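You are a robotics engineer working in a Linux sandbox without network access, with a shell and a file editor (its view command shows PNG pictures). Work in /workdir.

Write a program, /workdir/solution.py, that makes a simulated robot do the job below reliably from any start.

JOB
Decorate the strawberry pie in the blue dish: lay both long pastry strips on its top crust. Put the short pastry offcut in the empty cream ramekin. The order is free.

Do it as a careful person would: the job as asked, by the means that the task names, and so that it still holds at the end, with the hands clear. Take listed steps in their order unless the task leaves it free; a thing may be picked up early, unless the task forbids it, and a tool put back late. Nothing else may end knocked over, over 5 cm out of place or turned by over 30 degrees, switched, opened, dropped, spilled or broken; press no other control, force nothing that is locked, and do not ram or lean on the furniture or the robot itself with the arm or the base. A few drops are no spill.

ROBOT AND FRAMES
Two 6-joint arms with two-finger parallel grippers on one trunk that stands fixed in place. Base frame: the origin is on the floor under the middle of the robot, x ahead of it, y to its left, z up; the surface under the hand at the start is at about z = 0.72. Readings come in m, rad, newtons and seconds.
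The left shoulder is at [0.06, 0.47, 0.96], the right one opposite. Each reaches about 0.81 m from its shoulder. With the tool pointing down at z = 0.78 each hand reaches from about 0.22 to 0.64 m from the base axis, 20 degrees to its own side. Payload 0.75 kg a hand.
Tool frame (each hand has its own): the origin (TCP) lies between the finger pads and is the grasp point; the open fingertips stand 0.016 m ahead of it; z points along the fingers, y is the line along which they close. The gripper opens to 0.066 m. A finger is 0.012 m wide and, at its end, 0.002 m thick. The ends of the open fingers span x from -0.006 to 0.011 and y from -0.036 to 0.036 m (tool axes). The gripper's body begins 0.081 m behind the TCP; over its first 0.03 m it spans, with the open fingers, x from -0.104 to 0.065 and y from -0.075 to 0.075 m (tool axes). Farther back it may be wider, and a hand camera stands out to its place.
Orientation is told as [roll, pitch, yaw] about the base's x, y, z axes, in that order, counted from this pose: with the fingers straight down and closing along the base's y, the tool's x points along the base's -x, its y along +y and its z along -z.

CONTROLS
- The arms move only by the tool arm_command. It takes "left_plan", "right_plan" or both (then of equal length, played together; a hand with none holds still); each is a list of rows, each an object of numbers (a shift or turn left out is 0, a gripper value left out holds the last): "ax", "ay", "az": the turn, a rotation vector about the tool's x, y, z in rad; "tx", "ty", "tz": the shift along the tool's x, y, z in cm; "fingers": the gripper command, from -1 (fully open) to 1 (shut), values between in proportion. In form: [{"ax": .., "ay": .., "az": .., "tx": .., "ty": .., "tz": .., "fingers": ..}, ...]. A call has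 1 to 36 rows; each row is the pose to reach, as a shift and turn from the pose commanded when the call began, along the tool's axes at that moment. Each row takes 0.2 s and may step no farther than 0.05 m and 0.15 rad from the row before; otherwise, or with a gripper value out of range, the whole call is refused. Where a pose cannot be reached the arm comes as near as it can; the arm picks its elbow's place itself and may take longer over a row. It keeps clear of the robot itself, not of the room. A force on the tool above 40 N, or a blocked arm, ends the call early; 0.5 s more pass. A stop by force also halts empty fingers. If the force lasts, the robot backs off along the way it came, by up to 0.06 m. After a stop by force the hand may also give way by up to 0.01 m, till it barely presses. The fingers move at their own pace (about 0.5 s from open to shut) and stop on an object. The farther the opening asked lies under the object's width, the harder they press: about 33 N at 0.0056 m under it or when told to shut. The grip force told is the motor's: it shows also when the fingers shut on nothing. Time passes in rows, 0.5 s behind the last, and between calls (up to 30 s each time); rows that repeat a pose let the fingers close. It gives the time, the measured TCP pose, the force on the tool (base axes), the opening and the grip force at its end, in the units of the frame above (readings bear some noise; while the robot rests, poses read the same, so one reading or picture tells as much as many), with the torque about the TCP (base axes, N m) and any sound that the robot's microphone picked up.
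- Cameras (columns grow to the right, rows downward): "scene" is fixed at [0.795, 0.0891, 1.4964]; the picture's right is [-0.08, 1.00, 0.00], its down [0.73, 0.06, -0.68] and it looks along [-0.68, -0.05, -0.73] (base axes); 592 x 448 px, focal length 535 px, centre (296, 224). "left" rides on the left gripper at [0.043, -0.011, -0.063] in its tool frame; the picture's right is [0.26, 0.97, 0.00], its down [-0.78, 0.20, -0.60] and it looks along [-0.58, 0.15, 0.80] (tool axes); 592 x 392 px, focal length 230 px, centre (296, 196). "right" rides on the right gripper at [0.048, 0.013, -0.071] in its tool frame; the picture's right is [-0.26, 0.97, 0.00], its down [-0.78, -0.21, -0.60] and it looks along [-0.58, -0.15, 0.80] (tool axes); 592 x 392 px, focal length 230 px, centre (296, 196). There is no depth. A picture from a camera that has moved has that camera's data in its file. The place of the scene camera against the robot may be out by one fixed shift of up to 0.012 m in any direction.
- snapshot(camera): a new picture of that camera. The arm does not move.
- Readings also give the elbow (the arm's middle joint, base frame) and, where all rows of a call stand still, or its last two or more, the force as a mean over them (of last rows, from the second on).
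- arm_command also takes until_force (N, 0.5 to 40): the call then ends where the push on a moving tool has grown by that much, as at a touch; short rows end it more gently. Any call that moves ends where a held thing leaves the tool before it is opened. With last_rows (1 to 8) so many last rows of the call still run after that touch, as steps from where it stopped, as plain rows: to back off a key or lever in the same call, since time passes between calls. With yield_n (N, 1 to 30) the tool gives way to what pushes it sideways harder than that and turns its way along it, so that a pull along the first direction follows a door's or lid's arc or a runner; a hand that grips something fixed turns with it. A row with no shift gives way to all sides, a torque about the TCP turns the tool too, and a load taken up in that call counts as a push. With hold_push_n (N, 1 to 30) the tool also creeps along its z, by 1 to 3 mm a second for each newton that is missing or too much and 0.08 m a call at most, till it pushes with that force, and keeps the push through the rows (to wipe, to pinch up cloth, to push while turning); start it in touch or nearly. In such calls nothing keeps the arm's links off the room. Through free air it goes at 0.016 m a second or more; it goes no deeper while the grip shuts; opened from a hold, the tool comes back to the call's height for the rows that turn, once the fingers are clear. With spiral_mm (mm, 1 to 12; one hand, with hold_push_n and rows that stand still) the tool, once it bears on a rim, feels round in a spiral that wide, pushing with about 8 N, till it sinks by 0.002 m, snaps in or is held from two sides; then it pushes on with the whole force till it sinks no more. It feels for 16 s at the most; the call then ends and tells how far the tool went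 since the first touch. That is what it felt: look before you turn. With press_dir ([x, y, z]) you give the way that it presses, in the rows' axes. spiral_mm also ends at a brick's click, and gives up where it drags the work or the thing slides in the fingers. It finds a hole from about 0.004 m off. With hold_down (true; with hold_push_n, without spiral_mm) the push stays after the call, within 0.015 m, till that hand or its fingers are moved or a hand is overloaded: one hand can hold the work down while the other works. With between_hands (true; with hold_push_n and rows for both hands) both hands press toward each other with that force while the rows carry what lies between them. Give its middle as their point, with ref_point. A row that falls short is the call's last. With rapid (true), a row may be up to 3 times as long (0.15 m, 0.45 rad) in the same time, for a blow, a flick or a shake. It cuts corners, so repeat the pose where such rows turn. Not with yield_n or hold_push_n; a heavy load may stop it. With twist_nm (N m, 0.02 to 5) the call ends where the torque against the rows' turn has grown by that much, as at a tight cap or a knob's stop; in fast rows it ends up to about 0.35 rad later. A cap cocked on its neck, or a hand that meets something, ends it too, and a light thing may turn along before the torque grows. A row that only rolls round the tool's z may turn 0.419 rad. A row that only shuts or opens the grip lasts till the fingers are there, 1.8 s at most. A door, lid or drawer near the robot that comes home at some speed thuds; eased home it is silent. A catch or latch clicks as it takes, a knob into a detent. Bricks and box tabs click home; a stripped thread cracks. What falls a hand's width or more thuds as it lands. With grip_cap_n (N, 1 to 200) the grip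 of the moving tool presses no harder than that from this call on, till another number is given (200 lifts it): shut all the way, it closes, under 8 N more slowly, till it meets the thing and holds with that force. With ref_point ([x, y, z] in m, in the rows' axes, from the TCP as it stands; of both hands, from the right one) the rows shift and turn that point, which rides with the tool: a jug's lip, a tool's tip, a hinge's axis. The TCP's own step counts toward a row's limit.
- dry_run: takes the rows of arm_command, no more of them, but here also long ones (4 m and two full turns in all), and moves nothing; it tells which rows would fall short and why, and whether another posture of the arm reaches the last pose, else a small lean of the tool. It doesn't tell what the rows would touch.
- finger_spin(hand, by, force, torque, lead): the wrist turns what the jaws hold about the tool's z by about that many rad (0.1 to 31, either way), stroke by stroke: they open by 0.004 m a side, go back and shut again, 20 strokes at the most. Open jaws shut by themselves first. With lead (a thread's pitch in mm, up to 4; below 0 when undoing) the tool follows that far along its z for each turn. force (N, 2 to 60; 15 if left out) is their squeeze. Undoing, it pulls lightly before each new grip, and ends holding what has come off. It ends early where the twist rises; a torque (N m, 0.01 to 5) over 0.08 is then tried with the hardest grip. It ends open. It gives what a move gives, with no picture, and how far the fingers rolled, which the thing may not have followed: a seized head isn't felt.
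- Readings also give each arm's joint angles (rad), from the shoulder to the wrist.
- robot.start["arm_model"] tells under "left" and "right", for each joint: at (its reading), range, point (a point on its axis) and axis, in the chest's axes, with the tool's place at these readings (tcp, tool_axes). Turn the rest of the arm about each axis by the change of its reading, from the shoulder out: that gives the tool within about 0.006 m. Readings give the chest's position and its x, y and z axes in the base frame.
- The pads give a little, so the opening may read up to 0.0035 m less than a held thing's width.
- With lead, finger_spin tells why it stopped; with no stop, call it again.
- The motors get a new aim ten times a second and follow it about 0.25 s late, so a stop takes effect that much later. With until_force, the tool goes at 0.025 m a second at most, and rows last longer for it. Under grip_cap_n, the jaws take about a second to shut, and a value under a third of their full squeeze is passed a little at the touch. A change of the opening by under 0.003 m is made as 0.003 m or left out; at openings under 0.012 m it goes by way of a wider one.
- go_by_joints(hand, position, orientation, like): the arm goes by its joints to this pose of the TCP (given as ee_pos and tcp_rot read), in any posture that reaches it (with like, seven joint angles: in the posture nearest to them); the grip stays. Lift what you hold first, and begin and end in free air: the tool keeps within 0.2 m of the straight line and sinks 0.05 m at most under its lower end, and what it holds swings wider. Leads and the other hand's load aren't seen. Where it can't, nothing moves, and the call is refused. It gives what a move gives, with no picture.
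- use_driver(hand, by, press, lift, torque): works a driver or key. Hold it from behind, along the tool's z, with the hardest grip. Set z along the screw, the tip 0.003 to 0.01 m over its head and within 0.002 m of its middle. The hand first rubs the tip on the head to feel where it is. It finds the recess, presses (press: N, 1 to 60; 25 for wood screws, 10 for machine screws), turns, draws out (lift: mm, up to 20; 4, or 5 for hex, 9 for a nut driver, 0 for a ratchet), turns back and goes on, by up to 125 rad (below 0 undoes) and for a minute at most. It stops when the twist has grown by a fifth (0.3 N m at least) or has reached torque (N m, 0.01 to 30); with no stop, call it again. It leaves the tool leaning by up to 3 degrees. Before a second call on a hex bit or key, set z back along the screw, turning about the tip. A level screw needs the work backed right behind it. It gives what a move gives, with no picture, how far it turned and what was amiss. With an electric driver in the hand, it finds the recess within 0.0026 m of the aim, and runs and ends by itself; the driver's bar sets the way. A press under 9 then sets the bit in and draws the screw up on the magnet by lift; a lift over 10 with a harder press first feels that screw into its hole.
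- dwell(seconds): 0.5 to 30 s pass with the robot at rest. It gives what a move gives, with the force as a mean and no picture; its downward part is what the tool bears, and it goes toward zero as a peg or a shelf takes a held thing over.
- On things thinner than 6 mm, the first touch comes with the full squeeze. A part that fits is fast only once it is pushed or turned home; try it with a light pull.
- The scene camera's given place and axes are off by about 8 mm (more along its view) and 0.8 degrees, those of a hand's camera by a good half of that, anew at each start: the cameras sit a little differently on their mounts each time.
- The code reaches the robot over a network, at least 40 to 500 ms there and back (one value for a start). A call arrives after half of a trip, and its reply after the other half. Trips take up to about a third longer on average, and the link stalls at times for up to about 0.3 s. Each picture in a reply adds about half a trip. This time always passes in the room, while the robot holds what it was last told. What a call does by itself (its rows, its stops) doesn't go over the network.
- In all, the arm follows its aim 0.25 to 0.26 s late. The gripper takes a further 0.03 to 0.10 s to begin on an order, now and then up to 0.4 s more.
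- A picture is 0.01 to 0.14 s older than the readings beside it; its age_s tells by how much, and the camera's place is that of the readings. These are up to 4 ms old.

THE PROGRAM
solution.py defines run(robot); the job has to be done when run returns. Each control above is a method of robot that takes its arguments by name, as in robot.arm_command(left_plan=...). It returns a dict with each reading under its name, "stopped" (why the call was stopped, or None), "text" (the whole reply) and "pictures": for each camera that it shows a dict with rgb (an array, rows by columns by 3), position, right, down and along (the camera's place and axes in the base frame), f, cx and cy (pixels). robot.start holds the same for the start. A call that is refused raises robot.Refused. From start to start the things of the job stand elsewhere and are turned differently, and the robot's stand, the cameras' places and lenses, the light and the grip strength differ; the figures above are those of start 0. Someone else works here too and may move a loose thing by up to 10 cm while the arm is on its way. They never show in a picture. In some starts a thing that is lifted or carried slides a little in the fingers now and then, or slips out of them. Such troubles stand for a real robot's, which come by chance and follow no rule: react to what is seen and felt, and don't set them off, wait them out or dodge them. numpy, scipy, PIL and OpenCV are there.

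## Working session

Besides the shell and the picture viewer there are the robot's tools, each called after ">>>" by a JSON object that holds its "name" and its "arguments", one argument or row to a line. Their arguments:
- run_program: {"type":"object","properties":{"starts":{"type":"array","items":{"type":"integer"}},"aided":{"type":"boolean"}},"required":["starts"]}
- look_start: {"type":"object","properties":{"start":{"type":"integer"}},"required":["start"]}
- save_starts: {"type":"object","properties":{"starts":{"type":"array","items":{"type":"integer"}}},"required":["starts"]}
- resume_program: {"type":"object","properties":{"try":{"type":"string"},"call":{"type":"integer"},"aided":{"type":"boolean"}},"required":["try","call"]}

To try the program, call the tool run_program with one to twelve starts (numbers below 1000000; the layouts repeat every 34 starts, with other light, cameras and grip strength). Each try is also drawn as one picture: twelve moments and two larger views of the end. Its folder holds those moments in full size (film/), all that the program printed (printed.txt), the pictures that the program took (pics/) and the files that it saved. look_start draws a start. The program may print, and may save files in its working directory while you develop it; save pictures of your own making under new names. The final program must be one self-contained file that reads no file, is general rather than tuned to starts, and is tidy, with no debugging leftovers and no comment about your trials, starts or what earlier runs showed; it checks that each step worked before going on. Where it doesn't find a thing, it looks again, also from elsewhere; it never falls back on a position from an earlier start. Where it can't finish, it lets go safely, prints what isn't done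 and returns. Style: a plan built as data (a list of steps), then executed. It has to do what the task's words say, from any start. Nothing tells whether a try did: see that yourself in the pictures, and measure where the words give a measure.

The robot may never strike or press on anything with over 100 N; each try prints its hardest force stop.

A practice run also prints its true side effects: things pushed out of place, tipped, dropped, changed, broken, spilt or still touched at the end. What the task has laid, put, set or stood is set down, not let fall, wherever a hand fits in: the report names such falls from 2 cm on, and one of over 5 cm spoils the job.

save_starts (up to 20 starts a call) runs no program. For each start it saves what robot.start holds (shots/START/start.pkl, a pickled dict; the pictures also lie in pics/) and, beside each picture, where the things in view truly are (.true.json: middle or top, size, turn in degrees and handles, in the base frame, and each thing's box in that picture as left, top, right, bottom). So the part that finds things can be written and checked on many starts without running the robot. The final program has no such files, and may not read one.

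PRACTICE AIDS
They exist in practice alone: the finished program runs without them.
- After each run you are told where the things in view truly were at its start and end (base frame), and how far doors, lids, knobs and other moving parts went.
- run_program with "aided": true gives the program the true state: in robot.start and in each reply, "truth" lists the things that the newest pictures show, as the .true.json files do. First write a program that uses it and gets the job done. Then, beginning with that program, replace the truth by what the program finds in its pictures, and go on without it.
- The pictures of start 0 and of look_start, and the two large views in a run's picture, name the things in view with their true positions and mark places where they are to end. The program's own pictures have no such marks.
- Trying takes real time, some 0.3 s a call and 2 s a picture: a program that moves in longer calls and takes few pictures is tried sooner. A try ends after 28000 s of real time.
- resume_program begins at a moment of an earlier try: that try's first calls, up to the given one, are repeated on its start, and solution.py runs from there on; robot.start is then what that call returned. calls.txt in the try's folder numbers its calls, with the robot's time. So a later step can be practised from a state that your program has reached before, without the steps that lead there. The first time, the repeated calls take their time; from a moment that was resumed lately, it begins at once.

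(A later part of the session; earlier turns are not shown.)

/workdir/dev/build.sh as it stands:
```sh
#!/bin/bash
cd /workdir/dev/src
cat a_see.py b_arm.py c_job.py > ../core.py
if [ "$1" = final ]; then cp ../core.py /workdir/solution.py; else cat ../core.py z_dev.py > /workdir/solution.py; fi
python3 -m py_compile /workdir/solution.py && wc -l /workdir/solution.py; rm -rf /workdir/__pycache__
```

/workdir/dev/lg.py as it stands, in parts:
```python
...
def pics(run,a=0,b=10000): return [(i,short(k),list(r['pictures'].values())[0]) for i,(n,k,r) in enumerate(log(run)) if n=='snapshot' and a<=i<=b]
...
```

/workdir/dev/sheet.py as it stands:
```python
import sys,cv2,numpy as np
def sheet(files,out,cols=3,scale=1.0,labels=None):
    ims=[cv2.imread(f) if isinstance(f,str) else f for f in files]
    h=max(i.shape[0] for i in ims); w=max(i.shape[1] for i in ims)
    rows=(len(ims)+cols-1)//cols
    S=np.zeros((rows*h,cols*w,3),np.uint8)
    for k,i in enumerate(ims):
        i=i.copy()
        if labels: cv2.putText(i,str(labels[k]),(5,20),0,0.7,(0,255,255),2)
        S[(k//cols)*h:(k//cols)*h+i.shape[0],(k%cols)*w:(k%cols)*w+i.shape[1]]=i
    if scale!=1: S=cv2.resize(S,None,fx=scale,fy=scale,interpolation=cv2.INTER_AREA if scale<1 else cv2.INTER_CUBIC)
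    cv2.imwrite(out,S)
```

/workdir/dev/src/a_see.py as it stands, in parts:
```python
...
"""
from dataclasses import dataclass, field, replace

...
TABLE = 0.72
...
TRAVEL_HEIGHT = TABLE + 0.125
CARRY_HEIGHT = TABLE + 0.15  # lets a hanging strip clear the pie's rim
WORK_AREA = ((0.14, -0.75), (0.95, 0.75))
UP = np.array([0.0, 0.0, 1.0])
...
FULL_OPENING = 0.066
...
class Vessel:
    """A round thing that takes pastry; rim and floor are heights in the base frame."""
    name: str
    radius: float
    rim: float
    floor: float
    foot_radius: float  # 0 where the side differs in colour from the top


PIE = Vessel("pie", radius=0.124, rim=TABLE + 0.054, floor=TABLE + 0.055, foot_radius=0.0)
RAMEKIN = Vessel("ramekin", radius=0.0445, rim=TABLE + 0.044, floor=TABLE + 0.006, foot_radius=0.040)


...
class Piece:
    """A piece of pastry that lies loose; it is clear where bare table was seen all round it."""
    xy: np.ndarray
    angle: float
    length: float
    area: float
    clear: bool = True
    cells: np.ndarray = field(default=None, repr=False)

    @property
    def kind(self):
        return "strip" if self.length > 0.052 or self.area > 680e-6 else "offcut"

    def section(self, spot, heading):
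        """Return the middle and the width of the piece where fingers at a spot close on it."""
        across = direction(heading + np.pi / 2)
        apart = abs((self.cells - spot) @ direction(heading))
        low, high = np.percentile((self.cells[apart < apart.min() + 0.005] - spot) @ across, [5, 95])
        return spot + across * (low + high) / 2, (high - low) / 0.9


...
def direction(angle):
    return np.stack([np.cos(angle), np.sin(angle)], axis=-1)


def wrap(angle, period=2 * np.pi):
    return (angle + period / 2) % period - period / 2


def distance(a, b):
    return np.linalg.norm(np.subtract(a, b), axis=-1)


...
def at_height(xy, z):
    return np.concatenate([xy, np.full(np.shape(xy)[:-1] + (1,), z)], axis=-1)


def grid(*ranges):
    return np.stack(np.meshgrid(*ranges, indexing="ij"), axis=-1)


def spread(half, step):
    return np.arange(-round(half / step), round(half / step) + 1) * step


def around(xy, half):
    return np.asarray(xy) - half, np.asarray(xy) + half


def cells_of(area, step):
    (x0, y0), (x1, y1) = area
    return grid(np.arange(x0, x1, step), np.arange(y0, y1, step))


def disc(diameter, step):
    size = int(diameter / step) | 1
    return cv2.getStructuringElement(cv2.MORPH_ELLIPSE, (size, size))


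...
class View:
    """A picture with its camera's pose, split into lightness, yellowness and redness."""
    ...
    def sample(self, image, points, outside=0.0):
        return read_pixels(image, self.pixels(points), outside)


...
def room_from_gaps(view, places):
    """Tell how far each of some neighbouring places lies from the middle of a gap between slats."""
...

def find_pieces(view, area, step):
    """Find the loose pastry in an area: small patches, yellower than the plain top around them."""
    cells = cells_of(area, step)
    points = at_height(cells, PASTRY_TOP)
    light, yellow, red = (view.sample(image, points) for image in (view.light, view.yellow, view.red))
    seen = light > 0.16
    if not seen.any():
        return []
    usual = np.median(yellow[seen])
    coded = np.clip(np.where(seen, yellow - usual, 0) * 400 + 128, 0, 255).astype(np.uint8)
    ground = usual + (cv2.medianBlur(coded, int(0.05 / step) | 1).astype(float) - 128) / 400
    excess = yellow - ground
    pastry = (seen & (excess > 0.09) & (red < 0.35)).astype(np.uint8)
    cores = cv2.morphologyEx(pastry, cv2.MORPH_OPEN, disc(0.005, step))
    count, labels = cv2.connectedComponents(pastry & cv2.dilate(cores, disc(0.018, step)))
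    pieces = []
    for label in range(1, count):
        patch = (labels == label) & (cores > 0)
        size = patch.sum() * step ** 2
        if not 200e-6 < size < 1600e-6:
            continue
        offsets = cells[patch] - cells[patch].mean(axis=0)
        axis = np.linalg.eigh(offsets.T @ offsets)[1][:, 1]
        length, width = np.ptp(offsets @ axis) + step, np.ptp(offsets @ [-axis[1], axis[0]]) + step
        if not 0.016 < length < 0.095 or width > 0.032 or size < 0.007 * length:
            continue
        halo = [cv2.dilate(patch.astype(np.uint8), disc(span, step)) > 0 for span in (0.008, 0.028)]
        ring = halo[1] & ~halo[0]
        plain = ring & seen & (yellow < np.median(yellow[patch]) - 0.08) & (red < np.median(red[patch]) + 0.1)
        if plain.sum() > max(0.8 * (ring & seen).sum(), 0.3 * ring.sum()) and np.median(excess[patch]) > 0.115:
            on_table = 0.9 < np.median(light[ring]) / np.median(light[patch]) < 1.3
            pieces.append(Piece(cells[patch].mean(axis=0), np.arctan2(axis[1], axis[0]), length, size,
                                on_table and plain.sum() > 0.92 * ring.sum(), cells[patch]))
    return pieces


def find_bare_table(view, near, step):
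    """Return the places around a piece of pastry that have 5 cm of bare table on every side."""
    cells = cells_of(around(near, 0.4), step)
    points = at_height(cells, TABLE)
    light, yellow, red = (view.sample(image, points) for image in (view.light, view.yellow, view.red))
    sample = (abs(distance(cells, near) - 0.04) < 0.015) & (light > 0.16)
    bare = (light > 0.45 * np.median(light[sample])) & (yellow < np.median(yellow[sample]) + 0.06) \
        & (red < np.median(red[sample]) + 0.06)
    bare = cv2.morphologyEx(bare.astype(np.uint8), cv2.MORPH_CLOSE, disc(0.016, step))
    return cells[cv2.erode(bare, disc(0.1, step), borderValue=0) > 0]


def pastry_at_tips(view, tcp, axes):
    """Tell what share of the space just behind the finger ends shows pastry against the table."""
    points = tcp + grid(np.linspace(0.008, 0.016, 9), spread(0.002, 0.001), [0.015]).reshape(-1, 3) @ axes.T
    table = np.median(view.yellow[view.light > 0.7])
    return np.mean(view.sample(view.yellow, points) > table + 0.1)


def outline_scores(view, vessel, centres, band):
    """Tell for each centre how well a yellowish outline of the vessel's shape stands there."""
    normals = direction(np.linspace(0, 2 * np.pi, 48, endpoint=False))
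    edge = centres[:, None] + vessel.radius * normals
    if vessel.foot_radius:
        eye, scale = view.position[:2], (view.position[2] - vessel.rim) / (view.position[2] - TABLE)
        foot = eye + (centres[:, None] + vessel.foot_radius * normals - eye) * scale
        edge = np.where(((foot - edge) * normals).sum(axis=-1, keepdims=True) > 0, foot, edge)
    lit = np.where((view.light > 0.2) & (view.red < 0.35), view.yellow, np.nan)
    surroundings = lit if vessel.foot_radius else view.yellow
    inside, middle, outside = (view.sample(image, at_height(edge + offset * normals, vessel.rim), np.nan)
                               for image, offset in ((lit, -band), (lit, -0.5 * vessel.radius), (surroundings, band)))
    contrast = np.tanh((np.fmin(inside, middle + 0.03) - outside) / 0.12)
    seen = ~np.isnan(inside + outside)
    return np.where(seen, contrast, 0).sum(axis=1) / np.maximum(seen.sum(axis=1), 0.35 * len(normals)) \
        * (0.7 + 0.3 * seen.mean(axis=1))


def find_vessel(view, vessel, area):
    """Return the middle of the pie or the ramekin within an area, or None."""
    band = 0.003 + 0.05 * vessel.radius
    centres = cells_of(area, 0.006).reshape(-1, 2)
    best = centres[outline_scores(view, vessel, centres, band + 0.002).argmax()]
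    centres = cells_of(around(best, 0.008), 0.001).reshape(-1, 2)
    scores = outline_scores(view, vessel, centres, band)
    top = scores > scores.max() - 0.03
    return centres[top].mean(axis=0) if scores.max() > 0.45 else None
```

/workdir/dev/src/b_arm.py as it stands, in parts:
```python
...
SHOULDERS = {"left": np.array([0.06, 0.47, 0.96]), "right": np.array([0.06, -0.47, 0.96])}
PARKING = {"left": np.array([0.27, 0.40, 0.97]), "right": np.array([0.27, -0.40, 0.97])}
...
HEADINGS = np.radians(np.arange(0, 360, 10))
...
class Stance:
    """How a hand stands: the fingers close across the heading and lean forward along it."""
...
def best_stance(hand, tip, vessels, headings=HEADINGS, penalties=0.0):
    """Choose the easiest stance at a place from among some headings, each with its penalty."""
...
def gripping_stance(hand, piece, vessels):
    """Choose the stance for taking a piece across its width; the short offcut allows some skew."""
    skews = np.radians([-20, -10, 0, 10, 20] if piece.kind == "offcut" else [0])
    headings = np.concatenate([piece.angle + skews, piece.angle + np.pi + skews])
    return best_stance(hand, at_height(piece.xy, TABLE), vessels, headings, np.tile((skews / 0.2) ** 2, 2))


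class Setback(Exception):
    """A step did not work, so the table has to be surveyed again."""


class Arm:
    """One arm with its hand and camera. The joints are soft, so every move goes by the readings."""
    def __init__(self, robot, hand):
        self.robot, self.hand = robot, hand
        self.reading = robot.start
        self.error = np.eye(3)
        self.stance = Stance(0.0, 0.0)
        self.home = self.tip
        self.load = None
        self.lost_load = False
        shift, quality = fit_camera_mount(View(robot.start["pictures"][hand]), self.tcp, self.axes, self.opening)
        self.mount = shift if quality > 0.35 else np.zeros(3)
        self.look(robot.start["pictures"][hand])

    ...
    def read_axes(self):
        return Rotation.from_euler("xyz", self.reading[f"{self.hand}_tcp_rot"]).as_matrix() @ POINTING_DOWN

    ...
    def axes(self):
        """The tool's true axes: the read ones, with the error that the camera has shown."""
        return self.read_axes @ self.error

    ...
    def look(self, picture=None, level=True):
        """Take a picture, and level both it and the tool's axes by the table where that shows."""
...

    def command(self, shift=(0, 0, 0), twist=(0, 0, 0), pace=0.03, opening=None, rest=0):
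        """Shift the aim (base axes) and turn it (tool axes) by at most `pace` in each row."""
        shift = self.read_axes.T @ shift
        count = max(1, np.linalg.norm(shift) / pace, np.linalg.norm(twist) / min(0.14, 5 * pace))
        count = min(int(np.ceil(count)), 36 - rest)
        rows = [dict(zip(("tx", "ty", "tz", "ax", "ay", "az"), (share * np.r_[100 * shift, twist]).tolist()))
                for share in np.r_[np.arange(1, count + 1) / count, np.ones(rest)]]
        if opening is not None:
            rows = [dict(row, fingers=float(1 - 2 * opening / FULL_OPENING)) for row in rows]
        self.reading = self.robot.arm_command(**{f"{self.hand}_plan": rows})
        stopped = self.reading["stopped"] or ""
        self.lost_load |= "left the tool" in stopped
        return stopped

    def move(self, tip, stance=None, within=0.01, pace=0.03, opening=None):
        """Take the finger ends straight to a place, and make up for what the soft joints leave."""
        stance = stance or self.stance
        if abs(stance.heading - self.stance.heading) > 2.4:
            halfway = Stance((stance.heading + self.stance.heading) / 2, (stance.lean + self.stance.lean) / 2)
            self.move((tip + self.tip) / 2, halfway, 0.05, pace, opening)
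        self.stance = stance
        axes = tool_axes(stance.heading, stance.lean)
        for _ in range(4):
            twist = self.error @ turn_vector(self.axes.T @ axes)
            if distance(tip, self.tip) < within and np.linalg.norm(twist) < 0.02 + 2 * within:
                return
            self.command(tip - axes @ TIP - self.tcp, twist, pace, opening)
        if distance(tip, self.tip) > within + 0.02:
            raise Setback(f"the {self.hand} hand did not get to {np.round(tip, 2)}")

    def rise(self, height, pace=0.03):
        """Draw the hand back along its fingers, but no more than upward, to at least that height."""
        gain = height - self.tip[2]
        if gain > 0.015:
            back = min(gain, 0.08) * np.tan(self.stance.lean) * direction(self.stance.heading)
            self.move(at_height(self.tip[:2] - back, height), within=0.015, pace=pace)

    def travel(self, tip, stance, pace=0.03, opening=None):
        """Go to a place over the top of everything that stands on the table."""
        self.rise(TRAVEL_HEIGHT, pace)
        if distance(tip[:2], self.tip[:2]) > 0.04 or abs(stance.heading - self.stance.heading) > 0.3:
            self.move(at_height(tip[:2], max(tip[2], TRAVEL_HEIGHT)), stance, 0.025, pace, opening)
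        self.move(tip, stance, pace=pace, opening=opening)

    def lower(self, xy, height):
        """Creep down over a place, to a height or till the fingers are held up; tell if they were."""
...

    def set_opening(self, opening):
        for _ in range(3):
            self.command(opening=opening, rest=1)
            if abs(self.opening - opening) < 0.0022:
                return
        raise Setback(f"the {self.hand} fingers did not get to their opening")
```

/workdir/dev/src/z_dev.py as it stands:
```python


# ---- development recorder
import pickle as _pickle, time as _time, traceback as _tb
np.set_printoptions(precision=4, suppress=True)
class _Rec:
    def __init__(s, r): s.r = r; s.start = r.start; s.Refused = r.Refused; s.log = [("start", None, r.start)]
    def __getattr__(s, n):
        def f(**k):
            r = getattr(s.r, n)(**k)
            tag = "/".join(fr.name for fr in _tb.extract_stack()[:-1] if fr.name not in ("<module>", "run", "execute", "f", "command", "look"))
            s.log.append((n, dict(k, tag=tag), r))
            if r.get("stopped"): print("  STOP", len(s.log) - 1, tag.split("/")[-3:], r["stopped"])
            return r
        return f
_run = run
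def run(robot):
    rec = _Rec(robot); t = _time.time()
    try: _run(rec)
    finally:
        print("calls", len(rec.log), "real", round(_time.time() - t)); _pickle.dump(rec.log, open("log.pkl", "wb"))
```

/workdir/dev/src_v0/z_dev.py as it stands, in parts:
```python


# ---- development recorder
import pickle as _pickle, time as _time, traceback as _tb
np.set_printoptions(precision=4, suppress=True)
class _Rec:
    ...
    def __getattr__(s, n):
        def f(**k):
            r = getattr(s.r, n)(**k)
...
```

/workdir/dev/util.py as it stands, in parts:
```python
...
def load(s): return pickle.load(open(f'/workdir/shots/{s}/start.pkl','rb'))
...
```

```bash
cd /workdir/dev; cp -r src src_v1; cd src; python3 - <<'E'
import re
s=open('a_see.py').read()
s=s.replace('''    clear: bool = True
    cells: np.ndarray = field(default=None, repr=False)

    @property
    def kind(self):
        return "strip" if self.length > 0.052 or self.area > 680e-6 else "offcut"
''','''    clear: bool
    cells: np.ndarray
    kind: str = None

    @property
    def small(self):
        return self.area < 680e-6
''').replace('''    angle: float
    length: float
''','''    angle: float
''').replace("dataclass, field, replace","dataclass, replace")
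s=s.replace("np.arctan2(axis[1], axis[0]), length, size,","np.arctan2(axis[1], axis[0]), size,")
s=s.replace('''def find_pieces(view, area, step):
    """Find the loose pastry in an area: small patches, yellower than the plain top around them."""
''','''def find_pieces(view, area, step, narrowest):
    """Find the loose pastry in an area: small patches, yellower than the plain top around them."""
''').replace("disc(0.005, step))","disc(0.7 * narrowest, step))").replace("200e-6 < size","0.028 * narrowest < size").replace("size < 0.007 * length","size < narrowest * length")
s=s.replace('''"""Return the places around a piece of pastry that have 5 cm of bare table on every side."""''','''"""Return the places around a piece of pastry that have 6 cm of bare table on every side."""''').replace("disc(0.1, step), borderValue","disc(0.12, step), borderValue")
a=s.index("def pastry_at_tips"); b=s.index("def outline_scores")
s=s[:a]+'''def pastry_at_fingers(view, tcp, axes, opening):
    """Tell if pastry shows right beside a finger end, against the table beyond it."""
    beside = grid(np.linspace(0.006, 0.016, 11), spread(0.008, 0.001), [0.017]).reshape(-1, 3)
    table = np.median(view.yellow[view.light > 0.7])
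    shares = []
    for side in (-1, 1):
        points = tcp + (beside + [0, side * opening / 2, 0]) @ axes.T
        shares.append(np.mean((view.sample(view.yellow, points) > table + 0.1) & (view.sample(view.light, points) > 0.12)))
    return max(shares)


'''+s[b:]
s=s.replace('''def find_vessel(view, vessel, area):''','''def find_vessel(view, vessel, area, least_score=0.45):''').replace("scores.max() > 0.45","scores.max() > least_score")
open('a_see.py','w').write(s)

s=open('b_arm.py').read()
s=s.replace("        self.lost_load = False\n","")
a=s.index("    def command("); b=s.index("    def move(")
s=s[:a]+'''    def play(self, rows):
        """Run rows; soft pastry comes and goes in the grip's sense, so only other stops count."""
        self.reading = self.robot.arm_command(**{f"{self.hand}_plan": rows})
        if self.reading["stopped"] and "left the tool" not in self.reading["stopped"]:
            raise Setback(f"the {self.hand} hand ran into something")

    def command(self, shift=(0, 0, 0), twist=(0, 0, 0), pace=0.03, opening=None):
        """Shift the aim (base axes) and turn it (tool axes) by at most `pace` in each row."""
        shift = self.read_axes.T @ shift
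        count = max(1, np.linalg.norm(shift) / pace, np.linalg.norm(twist) / min(0.14, 5 * pace))
        count = min(int(np.ceil(count)), 36)
        grip = {} if opening is None else grip_row(opening)
        self.play([dict(zip(("tx", "ty", "tz", "ax", "ay", "az"), (share * np.r_[100 * shift, twist]).tolist()), **grip)
                   for share in np.arange(1, count + 1) / count])

'''+s[b:]
a=s.index("    def set_opening")
s=s[:a]+'''    def set_opening(self, opening):
        """Move the fingers to an opening; tell if they got there."""
        for _ in range(2):
            self.play([grip_row(opening)] * 2)
            if abs(self.opening - opening) < 0.003:
                return True
        return False

    def pinch(self, opening):
        """Close the fingers to an opening by small steps, since a quick pinch frays the pastry."""
        for _ in range(3):
            stages = [stage for stage in opening + np.array([3, 2, 1, 0]) * 0.0035 if stage < self.opening - 0.002]
            if not stages:
                return
            self.play([grip_row(stage) for stage in np.repeat(stages, 2)])

    def has_pastry(self):
        """Tell if pastry hangs at the fingers; it has to show against two patches of the table."""
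        for again in (False, True):
            if again:
                self.move(self.tip + at_height(-0.03 * direction(self.stance.heading + np.pi / 2), 0.0), within=0.015)
            share = pastry_at_fingers(self.look(level=False), self.tcp, self.axes, self.opening)
            print(f"  share {share:.2f} open {self.opening * 1000:.1f}")
            if share < 0.08:
                return False
        return True
'''
s=s.replace('''class Setback(Exception):''','''def grip_row(opening):
    return {"fingers": float(1 - 2 * opening / FULL_OPENING)}


class Setback(Exception):''')
open('b_arm.py','w').write(s)
E
cat > c_job.py <<'E'


# ---------------------------------------------------------------------------------------- steps

GOALS = {"offcut": RAMEKIN, "strip": PIE}
WANTED = {"offcut": 1, "strip": 2}
ROUNDS, SETBACKS_PER_KIND = 8, 4
# Where the left hand looks for what the scene camera does not show; the right hand mirrors it.
LOOKOUTS = np.array([[0.28, 0.14, TABLE + 0.2], [0.28, 0.42, TABLE + 0.2], [0.45, 0.2, TABLE + 0.2]])
APPROACH_OPENING = 0.026
RELEASE_OPENINGS = {PIE: 0.05, RAMEKIN: 0.032, None: FULL_OPENING}
LANE_OFFSET = 0.03  # of each strip from the middle of the pie
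# A hanging strip is drawn out flat as it comes down: (distance from its place, height).
LAYING_PATH = ((0.02, 0.048), (0.004, 0.028), (0.0, 0.016))
UPRIGHT = Stance(0.0, 0.0)


@dataclass(frozen=True)
class Step:
    """One entry of the plan: a method of Job, the hand, and the piece as it lies or is to lie."""
    action: str
    hand: str
    piece: Piece


@dataclass(frozen=True)
class Load:
    """What a hand holds: the piece as it lay, and how far ahead of its middle it is pinched."""
    piece: Piece
    offset: float


class Job:
    def __init__(self, robot):
        self.robot = robot
        self.arms = {hand: Arm(robot, hand) for hand in SHOULDERS}
        self.scene = View(robot.start["pictures"]["scene"])
        self.vessels = {}
        self.loose = []
        self.laid = dict.fromkeys(WANTED, 0)
        self.setbacks = dict.fromkeys(WANTED, 0)
        self.lane_heading = None

    # ---- surveying

    def look_at_scene(self):
        self.scene = View(self.robot.snapshot(camera="scene")["pictures"]["scene"])
        return self.scene

    def take_in(self, view, area, least_score):
        """Add to the map what a view shows within an area and the map still lacks."""
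        for vessel in {PIE, RAMEKIN} - set(self.vessels):
            xy = find_vessel(view, vessel, area, least_score)
            if xy is not None:
                self.vessels[vessel] = xy
        for piece in find_pieces(view, area, 0.0015, 0.007):
            apart = all(distance(piece.xy, xy) > vessel.radius + 0.01 for vessel, xy in self.vessels.items())
            if piece.clear and apart and all(distance(piece.xy, other.xy) > 0.055 for other in self.loose):
                self.loose.append(piece)

    def map_is_complete(self):
        missing = sum(WANTED.values()) - sum(self.laid.values())
        return missing == 0 or len(self.vessels) == 2 and len(self.loose) >= missing

    def survey(self):
        """Map the vessels and the loose pastry; the hands look about if something is missing."""
        for arm in self.arms.values():
            arm.travel(arm.home, UPRIGHT, opening=FULL_OPENING)
        self.vessels, self.loose = {}, []
        self.take_in(self.look_at_scene(), WORK_AREA, 0.45)
        for lookout in LOOKOUTS:
            for hand, arm in self.arms.items():
                if not self.map_is_complete():
                    self.clear_way_for(hand)
                    arm.travel(lookout * np.sign(SHOULDERS[hand]), UPRIGHT)
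                    self.take_in(arm.look(), around(arm.tip[:2] + [0.1, 0], 0.24), 0.6)
        self.name_pieces()

    def name_pieces(self):
        """Tell the offcut from the strips, and take back the count of any piece that lies loose."""
        self.loose = sorted(self.loose, key=lambda piece: piece.area)[-sum(WANTED.values()):]
        if self.loose:
            signs = (self.loose[0].small, not self.laid["offcut"], len(self.loose) > WANTED["strip"] - self.laid["strip"])
            kinds = ["offcut"] * int(sum(signs) >= 2) + ["strip"] * WANTED["strip"]
            self.loose = [replace(piece, kind=kind) for piece, kind in zip(self.loose, kinds)]
        for kind, wanted in WANTED.items():
            self.laid[kind] = min(self.laid[kind], wanted - sum(piece.kind == kind for piece in self.loose))

    # ---- planning

    def plan(self):
        pieces = [piece for piece in self.loose if self.setbacks[piece.kind] < SETBACKS_PER_KIND]
        return [step for piece in sorted(pieces, key=lambda piece: self.setbacks[piece.kind]) for step in self.route(piece)]

    def route(self, piece):
        """Return the easiest steps that take a piece to its goal, or none if there is no way."""
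        goal = GOALS[piece.kind]
        if goal not in self.vessels:
            return []
        taking = {hand: gripping_stance(hand, piece, self.vessels).strain for hand in self.arms}
        laying = {hand: best_stance(hand, at_height(self.vessels[goal], goal.floor), self.vessels).strain
                  for hand in self.arms}
        hand = min(self.arms, key=lambda hand: taking[hand] + laying[hand])
        if np.isfinite(taking[hand] + laying[hand]):
            return [Step("pick_up", hand, piece), Step("lay_in_goal", hand, piece)]
        giver, taker = min(taking, key=taking.get), min(laying, key=laying.get)
        passed = self.passing_place(piece, giver, taker) if np.isfinite(taking[giver] + laying[taker]) else None
        if passed is None:
            return []
        return [Step("pick_up", giver, piece), Step("lay_on_table", giver, passed),
                Step("pick_up", taker, passed), Step("lay_in_goal", taker, passed)]

    def passing_place(self, piece, giver, taker):
        """Find how to lay a piece on the bare table so that both hands reach it."""
        spots = find_bare_table(self.scene, piece.xy, 0.004)
        farther = np.maximum(*(distance(spots, shoulder[:2]) for shoulder in SHOULDERS.values()))
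        options = [replace(piece, xy=xy, angle=angle)
                   for xy in spots[np.argsort(farther)[:120:6]] for angle in HEADINGS[:len(HEADINGS) // 2]]
        costs = [self.laying_stance(giver, option).strain + gripping_stance(taker, option, self.vessels).strain
                 for option in options]
        return options[np.argmin(costs)] if np.isfinite(costs).any() else None

    def laying_stance(self, hand, piece):
        return best_stance(hand, at_height(piece.xy, TABLE), self.vessels, [piece.angle, piece.angle + np.pi])

    # ---- acting

    def execute(self, step):
        try:
            self.clear_way_for(step.hand)
            getattr(self, step.action)(self.arms[step.hand], step.piece)
        except Setback:
            self.setbacks[step.piece.kind] += 1
            raise

    def clear_way_for(self, hand):
        for other, arm in self.arms.items():
            if other != hand and distance(arm.tip, PARKING[other]) > 0.03:
                arm.travel(PARKING[other], UPRIGHT)

    def put_back_loads(self):
        for arm in self.arms.values():
            if arm.load:
                self.lay_on_table(arm, arm.load.piece)

    # ---- taking a piece

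    def see_piece(self, view, piece, within):
        """Find a piece again: one of its size within that distance, or else any right at its place."""
        def unlike(other):
            return other.small != (piece.kind == "offcut")

        found = [other for other in find_pieces(view, around(piece.xy, within + 0.06), 0.0007, 0.004)
                 if distance(other.xy, piece.xy) < (min(within, 0.035) if unlike(other) or not other.clear else within)]
        if not found:
            raise Setback(f"the {piece.kind} is not where it was")
        return replace(min(found, key=lambda other: distance(other.xy, piece.xy) + 0.1 * unlike(other)), kind=piece.kind)

    def hover_over_piece(self, arm, piece):
        """Come down over a piece by stages, finding it anew each time; return it and the last view."""
        heights = [0.11, 0.04]
        for _ in range(6):
            stance = gripping_stance(arm.hand, piece, self.vessels)
            if not np.isfinite(stance.strain):
                raise Setback(f"the {piece.kind} is out of the {arm.hand} hand's reach")
            height = heights.pop(0)
            tip = at_height(piece.xy - (height * np.tan(stance.lean) + 0.01) * direction(stance.heading), TABLE + height)
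            if heights or abs(stance.heading - arm.stance.heading) > 0.6:
                arm.travel(tip, stance, opening=APPROACH_OPENING)
            else:
                arm.move(tip, stance, 0.006)
            view = arm.look()
            before, piece = piece, self.see_piece(view, piece, 0.145)
            if distance(before.xy, piece.xy) > (0.06 if heights else 0.025):
                heights = [0.11, 0.04]
            elif not heights:
                return piece, view
        raise Setback(f"the {piece.kind} does not stay in place")

    def pick_up(self, arm, piece):
        """Pinch a piece across its width and lift it, a little tighter after each miss."""
        for misses in range(3):
            piece, view = self.hover_over_piece(arm, piece)
            ahead = direction(arm.stance.heading)
            offset = 0.0
            if piece.kind == "strip":
                # Just off the middle, so that one end hangs lower, and away from the gap under it.
                offsets = spread(0.016, 0.001)
                offset = -np.copysign(0.005, offsets[room_from_gaps(view, piece.xy + offsets[:, None] * ahead).argmin()])
            spot = piece.xy + (offset + 0.005 * np.sin(arm.stance.lean)) * ahead
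            arm.move(at_height(spot, TABLE + 0.016), within=0.005, pace=0.015)
            spot, width = self.see_piece(arm.look(level=False), piece, 0.02).section(spot, arm.stance.heading)
            if not arm.lower(spot, TABLE - 0.012) or arm.tip[2] > TABLE + 0.012:
                raise Setback("the fingers did not come to rest on the table")
            arm.command(0.008 * UP)  # only takes the weight off the fingers, as the joints are soft
            arm.pinch(min(0.002 + 0.355 * width, 0.0075) - 0.0005 * misses)
            print(f"## {piece.kind} {arm.hand} lean {np.degrees(arm.stance.lean):.0f} A{piece.area * 1e6:.0f} W{width * 1000:.1f} w{arm.opening * 1000:.1f} z{(arm.tip[2] - TABLE) * 1000:.0f}")
            arm.load = Load(piece, offset)
            arm.command(0.06 * UP, pace=0.01)
            arm.rise(TRAVEL_HEIGHT, 0.02)
            if arm.has_pastry():
                return
            arm.load = None
        raise Setback(f"the {piece.kind} did not come up")

    # ---- laying it down

    def see_vessel(self, arm, vessel, level):
        """Find a vessel again from the hand, or else with the scene camera; tell if the hand saw it."""
        xy = find_vessel(arm.look(level=level), vessel, around(self.vessels[vessel], 0.14))
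        from_hand = xy is not None
        if not from_hand:
            xy = find_vessel(self.look_at_scene(), vessel, WORK_AREA)
        if xy is None:
            raise Setback(f"the {vessel.name} is not where it was")
        self.vessels[vessel] = xy
        return from_hand

    def hover_over_vessel(self, arm, vessel):
        """Bring the hand over the place in a vessel that the next piece gets, and return that place."""
        heights = [CARRY_HEIGHT] if vessel is PIE else [TRAVEL_HEIGHT, vessel.rim + 0.035, vessel.rim + 0.012]
        arm.rise(heights[0], 0.02)
        for count in range(len(heights) + 5):
            height = heights[min(count, len(heights) - 1)]
            before, stance = self.place_in(arm, vessel)
            arm.move(at_height(before, heights[0] if distance(before, arm.tip[:2]) > 0.03 else height), stance, 0.008, 0.025)
            from_hand = self.see_vessel(arm, vessel, level=vessel is not PIE and height > vessel.rim + 0.03)
            xy, _ = self.place_in(arm, vessel)
            if from_hand and height == heights[-1] and distance(before, xy) < (0.045 if vessel is PIE else 0.006):
                return xy
        raise Setback(f"the {arm.hand} hand did not get over the {vessel.name}")

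    def place_in(self, arm, vessel):
        """Return the place and the stance for the next piece; the strips lie side by side."""
        xy, headings = self.vessels[vessel], HEADINGS
        if vessel is PIE:
            if self.lane_heading is None:
                self.lane_heading = self.easiest_stance(arm, at_height(xy, vessel.floor), headings).heading
            xy = xy + LANE_OFFSET * (-1) ** self.laid["strip"] * direction(self.lane_heading + np.pi / 2)
            headings = self.lane_heading + np.array([0, np.pi])
        return xy, self.easiest_stance(arm, at_height(xy, vessel.floor), headings)

    def easiest_stance(self, arm, tip, headings):
        stance = best_stance(arm.hand, tip, self.vessels, headings, (wrap(headings - arm.stance.heading) / 1.5) ** 2)
        if not np.isfinite(stance.strain):
            raise Setback(f"the {arm.hand} hand does not reach {np.round(tip, 2)}")
        return stance

    def lay_in_goal(self, arm, piece):
        vessel = GOALS[piece.kind]
        for attempt in range(4):
            self.set_down(arm, self.hover_over_vessel(arm, vessel), vessel, wipe=attempt > 0)
            if self.has_let_go(arm):
                self.laid[piece.kind] += 1
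                return
        raise Setback(f"the {piece.kind} clings to the fingers")

    def lay_on_table(self, arm, piece):
        """Lay the load on the middle of a slat, as near as can be to how the piece is to lie."""
        stance = self.laying_stance(arm.hand, piece)
        for attempt in range(4):
            arm.travel(at_height(piece.xy, TRAVEL_HEIGHT), stance, 0.02)
            places = cells_of(around(piece.xy, 0.028), 0.002).reshape(-1, 2)
            xy = places[(room_from_gaps(arm.look(), places) - 0.2 * distance(places, piece.xy)).argmax()]
            self.set_down(arm, xy, None, wipe=attempt > 0)
            if self.has_let_go(arm):
                return
        raise Setback(f"the {piece.kind} clings to the fingers")

    def set_down(self, arm, xy, vessel, wipe):
        """Lower the load till it lies on a vessel's floor or on the table, open wide and rise."""
        floor = vessel.floor if vessel else TABLE
        ahead, offset = direction(arm.stance.heading), arm.load.offset
        spot = xy + offset * ahead
        if offset:
            first, *others = [at_height(spot - np.sign(offset) * back * ahead, floor + height) for back, height in LAYING_PATH]
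            arm.move(first, within=0.006, pace=0.02)
            for waypoint in others:
                arm.command(waypoint - arm.tip, pace=0.006)
        elif not vessel:
            arm.move(at_height(spot, floor + 0.03), within=0.006, pace=0.02)
        arm.lower(spot, floor + 0.006 + 0.005 * abs(np.sin(arm.stance.lean)))
        print(f"## down {(arm.tip[2] - floor) * 1000:.0f} miss {distance(arm.tip[:2], spot) * 1000:.0f}")
        if arm.tip[2] > floor + 0.025:
            raise Setback("the fingers were held up on their way down")
        arm.look(level=False)
        arm.set_opening(RELEASE_OPENINGS[vessel])
        if wipe:
            for stroke in (0.015, -0.03, 0.015):
                arm.command(at_height(stroke * ahead, 0.0), pace=0.008)
        arm.move(at_height(arm.tip[:2], floor + 0.05), pace=0.01)
        arm.look(level=False)

    def has_let_go(self, arm):
        """Check over the place where the load had lay, which is bare table, that the fingers are empty."""
        arm.travel(at_height(arm.load.piece.xy, TRAVEL_HEIGHT), replace(arm.stance, lean=gripping_stance(arm.hand, arm.load.piece, self.vessels).lean))
        if arm.has_pastry():
            arm.set_opening(0.016)
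            return False
        arm.load = None
        return True

    def report(self):
        for kind, wanted in WANTED.items():
            if self.laid[kind] < wanted:
                print(f"Not done: {wanted - self.laid[kind]} of {wanted} {kind}(s) not placed at the {GOALS[kind].name}.")


def run(robot):
    job = Job(robot)
    for rounds_left in reversed(range(ROUNDS + 1)):
        try:
            job.put_back_loads()
            job.survey()
            plan = job.plan() if rounds_left else []
            if not plan:
                break
            for step in plan:
                job.execute(step)
        except (Setback, robot.Refused) as setback:
            print(f"Setback: {setback}.")
    job.report()
E
cd /workdir; dev/build.sh
```

```text
881 /workdir/solution.py
```

```bash
cd /workdir/dev/src; python3 - <<'E'
s=open('a_see.py').read()
s=s.replace('''    foot_radius: float  # 0 where the side differs in colour from the top
''','''    foot_radius: float  # 0 where the side differs in colour from the top
    release: float  # how wide the fingers may open in it
''').replace("foot_radius=0.0)","foot_radius=0.0, release=0.05)").replace('''foot_radius=0.040)
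''','''foot_radius=0.04, release=0.032)
BARE_TABLE = Vessel("table", radius=0.0, rim=TABLE, floor=TABLE, foot_radius=0.0, release=FULL_OPENING)
''')
open('a_see.py','w').write(s)
s=open('c_job.py').read()
s=s.replace("RELEASE_OPENINGS = {PIE: 0.05, RAMEKIN: 0.032, None: FULL_OPENING}\n","").replace("RELEASE_OPENINGS[vessel]","vessel.release").replace("xy, None, wipe","xy, BARE_TABLE, wipe").replace("floor = vessel.floor if vessel else TABLE","floor = vessel.floor").replace("elif not vessel:","elif vessel is BARE_TABLE:")
a=s.index("        heights = [CARRY_HEIGHT] if vessel"); b=s.index("        raise Setback(f\"the {arm.hand} hand did not get over")
s=s[:a]+'''        heights = [CARRY_HEIGHT] if vessel is PIE else [TRAVEL_HEIGHT, vessel.rim + 0.035, vessel.rim + 0.012]
        stage = 0
        for _ in range(10):
            before, stance = self.place_in(arm, vessel)
            arm.rise(heights[stage], 0.02)
            arm.move(at_height(before, heights[stage]), stance, 0.008, 0.025)
            from_hand = self.see_vessel(arm, vessel, level=vessel is not PIE and stage < 2)
            xy, _ = self.place_in(arm, vessel)
            if not from_hand or distance(before, xy) > 0.045:
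                stage = 0
            elif stage + 1 < len(heights):
                stage += 1
            elif vessel is PIE or distance(before, xy) < 0.006:
                return xy
'''+s[b:]
a=s.index('        """Check over the place where'); b=s.index("        if arm.has_pastry():\n            arm.set_opening(0.016)")
s=s[:a]+'''        """Check that the fingers are empty, over the bare table from which the load was taken."""
        piece = arm.load.piece
        arm.rise(CARRY_HEIGHT)
        arm.travel(at_height(piece.xy, CARRY_HEIGHT), gripping_stance(arm.hand, piece, self.vessels))
'''+s[b:]
open('c_job.py','w').write(s)
E
cd /workdir; dev/build.sh; cat > dev/out.py <<'E'
import sys,glob,pickle,numpy as np
# per run: printed lines and the true shape of the pieces in the last picture that showed them
for d in sorted(glob.glob(f'/workdir/runs/{sys.argv[1]}_start*'),key=lambda d:int(d.split('start')[-1])):
    txt=[l.strip().replace('## ','') for l in open(d+'/printed.txt') if l.strip()]
    if len(sys.argv)>2: txt=[l for l in txt if not l.startswith('share')]
    print(d.split('start')[-1],'|'.join(txt).replace('share ','s').replace(' open ','@')[:900])
E
```

```text
888 /workdir/solution.py
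```

>>> {"name": "run_program", "arguments": {
  "starts": [20,21,22,23,24,25],
  "aided": true
}}

```text
start 20: the program ran to its end; ended at 169 s after 142 calls; force stops 0; side effects: none; picture: runs/016_start20/film.png
truly, at the start (base frame, m): pastry offcut middle [0.379, -0.07, 0.722]; ramekin middle [0.286, -0.161, 0.743], turned -35.0 degrees; pastry strip middle [0.349, 0.028, 0.722]; strawberry pie middle [0.372, 0.337, 0.753]; pastry strip middle [0.449, 0.035, 0.722]; pie dish middle [0.372, 0.334, 0.751], turned 0.0 degrees; baking sheet middle [0.39, 0.33, 0.729], turned 0.0 degrees
truly, at the end (base frame, m): ramekin middle [0.285, -0.161, 0.743], turned -35.0 degrees; pastry strip middle [0.349, 0.028, 0.722]; strawberry pie middle [0.372, 0.337, 0.753]; pastry strip middle [0.398, 0.013, 0.724]; pie dish middle [0.372, 0.334, 0.751], turned 0.0 degrees; baking sheet middle [0.39, 0.33, 0.729], turned 0.0 degrees; spatula middle [0.803, -0.234, 0.827], turned -164.0 degrees; glass measuring jug middle [0.807, -0.247, 0.779], turned -58.0 degrees; glass measuring jug middle [0.8, -0.05, 0.779], turned -90.0 degrees; mixing spoon middle [0.85, -0.242, 0.821], turned 115.0 degrees
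## offcut right lean 0 A416 W17.9 w6.9 z0
  share 0.71 open 7.2
  share 0.72 open 7.2
## down 7 miss 2
  share 0.10 open 32.1
  share 0.05 open 32.1
## strip left lean 9 A1103 W16.8 w7.8 z2
  share 0.46 open 7.8
  share 0.46 open 7.8
## down 6 miss 0
  share 0.44 open 49.8
  share 0.48 open 49.8
## down 7 miss 2
  share 0.00 open 49.8
Setback: the strip is not where it was.
Not done: 1 of 2 strip(s) not placed at the pie.
calls 143 real 437

start 21: the program ran to its end; ended at 353 s after 293 calls; force stops 0; side effects: none; picture: runs/016_start21/film.png
truly, at the start (base frame, m): pastry offcut middle [0.379, -0.07, 0.722]; ramekin middle [0.352, -0.236, 0.743], turned -68.0 degrees; pastry strip middle [0.349, 0.028, 0.722]; strawberry pie middle [0.372, 0.337, 0.753]; pastry strip middle [0.449, 0.035, 0.722]; pie dish middle [0.372, 0.334, 0.751], turned 0.0 degrees; baking sheet middle [0.39, 0.33, 0.729], turned 0.0 degrees
truly, at the end (base frame, m): pastry offcut middle [0.328, -0.264, 0.731]; ramekin middle [0.33, -0.265, 0.743], turned -65.0 degrees; pastry strip middle [0.351, 0.312, 0.782]; strawberry pie middle [0.372, 0.337, 0.753]; pastry strip middle [0.406, 0.342, 0.779]; pie dish middle [0.372, 0.334, 0.751], turned 0.0 degrees; baking sheet middle [0.39, 0.33, 0.729], turned 0.0 degrees
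## offcut right lean 0 A388 W14.3 w6.2 z0
  share 0.39 open 6.2
  share 0.41 open 6.2
## down 7 miss 0
  share 0.30 open 32.4
  share 0.36 open 32.4
## down 7 miss 1
  share 0.18 open 32.4
  share 0.39 open 32.4
## down 7 miss 1
  share 0.25 open 32.4
  share 0.37 open 32.4
## down 7 miss 1
  share 0.23 open 32.4
  share 0.39 open 32.4
Setback: the offcut clings to the fingers.
## down 6 miss 2
  share 0.18 open 65.5
  share 0.00 open 65.5
## strip left lean 9 A1158 W17.6 w6.5 z7
  share 0.59 open 6.5
  share 0.60 open 6.5
## down 7 miss 4
  share 0.00 open 49.7
## strip left lean 3 A1189 W13.9 w6.5 z4
  share 0.59 open 6.2
  share 0.58 open 6.2
## down 7 miss 4
  share 0.00 open 50.2
## offcut right lean 3 A433 W15.0 w6.5 z-1
  share 0.50 open 6.5
  share 0.50 open 6.5
## down 6 miss 1
  share 0.00 open 32.4
calls 294 real 680

start 22: the program ran to its end; ended at 361 s after 300 calls; force stops 0; side effects: none; picture: runs/016_start22/film.png
truly, at the start (base frame, m): pastry offcut middle [0.379, 0.03, 0.722]; ramekin middle [0.345, -0.177, 0.743], turned 41.0 degrees; pastry strip middle [0.349, 0.128, 0.722]; strawberry pie middle [0.372, 0.437, 0.753]; pastry strip middle [0.449, 0.135, 0.722]; pie dish middle [0.372, 0.434, 0.751], turned 0.0 degrees; baking sheet middle [0.39, 0.43, 0.729], turned 0.0 degrees
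truly, at the end (base frame, m): pastry offcut middle [0.333, -0.203, 0.731]; ramekin middle [0.332, -0.201, 0.743], turned 34.0 degrees; pastry strip middle [0.37, 0.385, 0.778]; strawberry pie middle [0.372, 0.437, 0.753]; pastry strip middle [0.401, 0.386, 0.779]; pie dish middle [0.372, 0.434, 0.751], turned 0.0 degrees; baking sheet middle [0.39, 0.43, 0.729], turned 0.0 degrees; spatula middle [0.803, -0.134, 0.827], turned -164.0 degrees; glass measuring jug middle [0.807, -0.147, 0.779], turned -58.0 degrees; mixing spoon middle [0.85, -0.142, 0.821], turned 115.0 degrees; dough ball middle [0.555, -0.568, 0.753]; milk ramekin middle [0.78, -0.41, 0.743], turned -90.0 degrees; pastry board middle [0.55, -0.57, 0.728], turned -88.0 degrees; glass measuring jug middle [0.8, 0.05, 0.779], turned -90.0 degrees
## offcut right lean 9 A401 W15.0 w7.7 z0
  share 0.40 open 7.7
  share 0.42 open 7.7
## down 6 miss 1
  share 0.31 open 31.7
  share 0.25 open 31.7
## down 7 miss 4
  share 0.33 open 31.7
  share 0.35 open 31.7
## down 8 miss 1
  share 0.33 open 31.7
  share 0.37 open 31.7
## down 8 miss 2
  share 0.31 open 31.7
  share 0.28 open 31.7
Setback: the offcut clings to the fingers.
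## down 8 miss 4
  share 0.07 open 66.0
## strip left lean 3 A1093 W16.5 w7.7 z-0
  share 0.40 open 7.7
  share 0.37 open 7.7
## down 7 miss 2
  share 0.00 open 49.7
## strip left lean 3 A1113 W13.3 w6.0 z-0
  share 0.74 open 6.2
  share 0.76 open 6.2
## down 7 miss 1
  share 0.00 open 50.2
Not done: 1 of 1 offcut(s) not placed at the ramekin.
calls 301 real 635

start 23: the program ran to its end; ended at 458 s after 434 calls; force stops 0; side effects: none; picture: runs/016_start23/film.png
truly, at the start (base frame, m): pastry offcut middle [0.379, -0.07, 0.722]; ramekin middle [0.325, -0.147, 0.743], turned 121.0 degrees; pastry strip middle [0.349, 0.028, 0.722]; strawberry pie middle [0.372, 0.337, 0.753]; pastry strip middle [0.449, 0.035, 0.722]; pie dish middle [0.372, 0.334, 0.751], turned 0.0 degrees; baking sheet middle [0.39, 0.33, 0.729], turned 0.0 degrees
truly, at the end (base frame, m): pastry offcut middle [0.305, -0.183, 0.731]; ramekin middle [0.309, -0.182, 0.743], turned 124.0 degrees; pastry strip middle [0.404, 0.343, 0.782]; strawberry pie middle [0.372, 0.337, 0.753]; pastry strip middle [0.396, -0.004, 0.725]; pie dish middle [0.372, 0.334, 0.751], turned 0.0 degrees; baking sheet middle [0.39, 0.33, 0.729], turned 0.0 degrees; spatula middle [0.803, -0.234, 0.827], turned -164.0 degrees; glass measuring jug middle [0.807, -0.247, 0.779], turned -58.0 degrees; glass measuring jug middle [0.8, -0.05, 0.779], turned -90.0 degrees; mixing spoon middle [0.85, -0.242, 0.821], turned 115.0 degrees
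## offcut right lean 0 A412 W15.0 w5.9 z1
  share 0.37 open 5.9
  share 0.36 open 5.9
## down 7 miss 3
  share 0.15 open 32.0
  share 0.26 open 32.0
## down 8 miss 1
  share 0.19 open 32.0
  share 0.25 open 32.0
## down 8 miss 2
  share 0.28 open 32.0
  share 0.29 open 32.0
## down 7 miss 1
  share 0.24 open 32.0
  share 0.28 open 32.0
Setback: the offcut clings to the fingers.
## down 5 miss 2
  share 0.04 open 66.0
## strip left lean 9 A1101 W16.8 w6.6 z2
  share 0.44 open 6.9
  share 0.44 open 6.9
## down 7 miss 3
  share 0.61 open 50.5
  share 0.66 open 50.5
## down 7 miss 2
  share 0.92 open 50.5
  share 0.95 open 50.5
## down 6 miss 1
  share 0.93 open 50.5
  share 0.94 open 50.5
## down 7 miss 1
  share 0.93 open 50.5
  share 0.98 open 50.5
Setback: the strip clings to the fingers.
## down 6 miss 1
  share 0.98 open 66.0
  share 0.98 open 66.0
## down 8 miss 1
  share 0.00 open 65.7
## strip left lean 3 A1131 W13.4 w5.9 z1
  share 0.66 open 5.9
  share 0.55 open 5.9
## down 7 miss 1
  share 0.00 open 49.8
Not done: 1 of 1 offcut(s) not placed at the ramekin.
Not done: 1 of 2 strip(s) not placed at the pie.
calls 435 real 1095

start 24: the program ran to its end; ended at 332 s after 293 calls; force stops 0; side effects: none; picture: runs/016_start24/film.png
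truly, at the start (base frame, m): pastry offcut middle [0.379, -0.07, 0.722]; ramekin middle [0.256, -0.161, 0.743], turned -23.0 degrees; pastry strip middle [0.349, 0.028, 0.722]; strawberry pie middle [0.372, 0.337, 0.753]; pastry strip middle [0.449, 0.035, 0.722]; pie dish middle [0.372, 0.334, 0.751], turned 0.0 degrees; baking sheet middle [0.39, 0.33, 0.729], turned 0.0 degrees
truly, at the end (base frame, m): pastry offcut middle [0.25, -0.152, 0.73]; ramekin middle [0.262, -0.16, 0.743], turned -19.0 degrees; pastry strip middle [0.328, 0.034, 0.724]; strawberry pie middle [0.372, 0.337, 0.753]; pastry strip middle [0.409, 0.157, 0.759]; pie dish middle [0.372, 0.334, 0.751], turned 0.0 degrees; baking sheet middle [0.39, 0.33, 0.729], turned 0.0 degrees; spatula middle [0.803, -0.234, 0.827], turned -164.0 degrees; glass measuring jug middle [0.807, -0.247, 0.779], turned -58.0 degrees; glass measuring jug middle [0.8, -0.05, 0.779], turned -90.0 degrees; mixing spoon middle [0.85, -0.242, 0.821], turned 115.0 degrees
## offcut right lean 3 A389 W14.2 w6.7 z-1
  share 0.43 open 6.9
  share 0.45 open 6.9
## down 8 miss 2
  share 0.18 open 31.9
  share 0.35 open 31.9
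## down 5 miss 2
  share 0.31 open 31.9
  share 0.35 open 31.9
## down 8 miss 2
  share 0.28 open 31.9
  share 0.35 open 31.9
## down 7 miss 2
  share 0.25 open 31.9
  share 0.32 open 31.9
Setback: the offcut clings to the fingers.
## down 7 miss 1
  share 0.13 open 65.5
  share 0.01 open 65.5
## strip left lean 9 A1101 W16.9 w8.4 z1
  share 0.00 open 7.9
## strip left lean 9 A1027 W11.7 w6.0 z2
  share 0.32 open 6.0
  share 0.24 open 6.0
## down 8 miss 2
  share 0.00 open 49.6
## strip left lean 3 A1119 W13.5 w7.0 z0
  share 0.80 open 7.2
  share 0.00 open 7.2
Setback: the strip is not where it was.
Not done: 1 of 1 offcut(s) not placed at the ramekin.
Not done: 1 of 2 strip(s) not placed at the pie.
calls 294 real 540

start 25: the program ran to its end; ended at 338 s after 316 calls; force stops 0; side effects: none; picture: runs/016_start25/film.png
truly, at the start (base frame, m): pastry offcut middle [0.379, 0.03, 0.722]; ramekin middle [0.341, -0.152, 0.743], turned -81.0 degrees; pastry strip middle [0.349, 0.128, 0.722]; strawberry pie middle [0.372, 0.437, 0.753]; pastry strip middle [0.449, 0.135, 0.722]; pie dish middle [0.372, 0.434, 0.751], turned 0.0 degrees; baking sheet middle [0.39, 0.43, 0.729], turned 0.0 degrees
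truly, at the end (base frame, m): ramekin middle [0.327, -0.191, 0.743], turned -69.0 degrees; pastry strip middle [0.396, 0.441, 0.783]; strawberry pie middle [0.372, 0.437, 0.753]; pastry strip middle [0.334, 0.37, 0.778]; pie dish middle [0.372, 0.434, 0.751], turned 0.0 degrees; baking sheet middle [0.39, 0.43, 0.729], turned 0.0 degrees; spatula middle [0.803, -0.134, 0.827], turned -164.0 degrees; glass measuring jug middle [0.807, -0.147, 0.779], turned -58.0 degrees; mixing spoon middle [0.85, -0.142, 0.821], turned 115.0 degrees; dough ball middle [0.555, -0.568, 0.753]; pastry board middle [0.55, -0.57, 0.728], turned -88.0 degrees; milk ramekin middle [0.78, -0.41, 0.743], turned -90.0 degrees
## offcut right lean 12 A409 W14.3 w7.0 z1
  share 0.03 open 7.2
## offcut right lean 9 A341 W9.6 w5.4 z1
  STOP 43 ['_run_code', 'pick_up', 'play'] stopped in row 3 (right hand): the held thing left the tool; the commanded pose is now the measured one
  share 0.34 open 4.0
  share 0.34 open 4.0
## down 5 miss 1
  share 0.30 open 32.0
  share 0.34 open 32.0
## down 7 miss 1
  share 0.30 open 32.0
  share 0.34 open 32.0
## down 7 miss 2
  share 0.30 open 32.0
  share 0.33 open 32.0
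## down 7 miss 3
  share 0.32 open 32.0
  share 0.34 open 32.0
Setback: the offcut clings to the fingers.
## down 7 miss 2
  share 0.00 open 65.9
## strip left lean 3 A1068 W13.0 w6.2 z-1
  share 0.57 open 6.2
  share 0.56 open 6.2
## down 6 miss 2
  share 0.02 open 50.4
## strip left lean 3 A1062 W16.4 w6.7 z-1
  share 0.61 open 6.7
  share 0.61 open 6.7
## down 7 miss 2
  share 0.02 open 50.4
Not done: 1 of 1 offcut(s) not placed at the ramekin.
calls 317 real 627
```

```bash
cd /workdir; python3 - <<'E'
import sys,glob; sys.path.insert(0,'dev')
from lg import *
ims=[];L=[]
for s in (20,21,22,23,24,25):
    run=f'016_start{s}'; P=pics(run)
    j=[j for j,(i,t,p) in enumerate(P) if 'set_down' in t][0]
    for i,t,p in [P[j-4]]+P[j-1:j+4]:
        im=p['rgb'][30:250,176:416,::-1].astype(float); im=np.clip(im*230/np.percentile(im,97),0,255); im=(255*(im/255)**0.8).astype(np.uint8); ims.append(im); L.append(f'{s}:{i} {t.split("/")[-1][:9]}')
sheet(ims,'dev/view/a.png',6,0.95,L)
E
```

```text
(no output)
```

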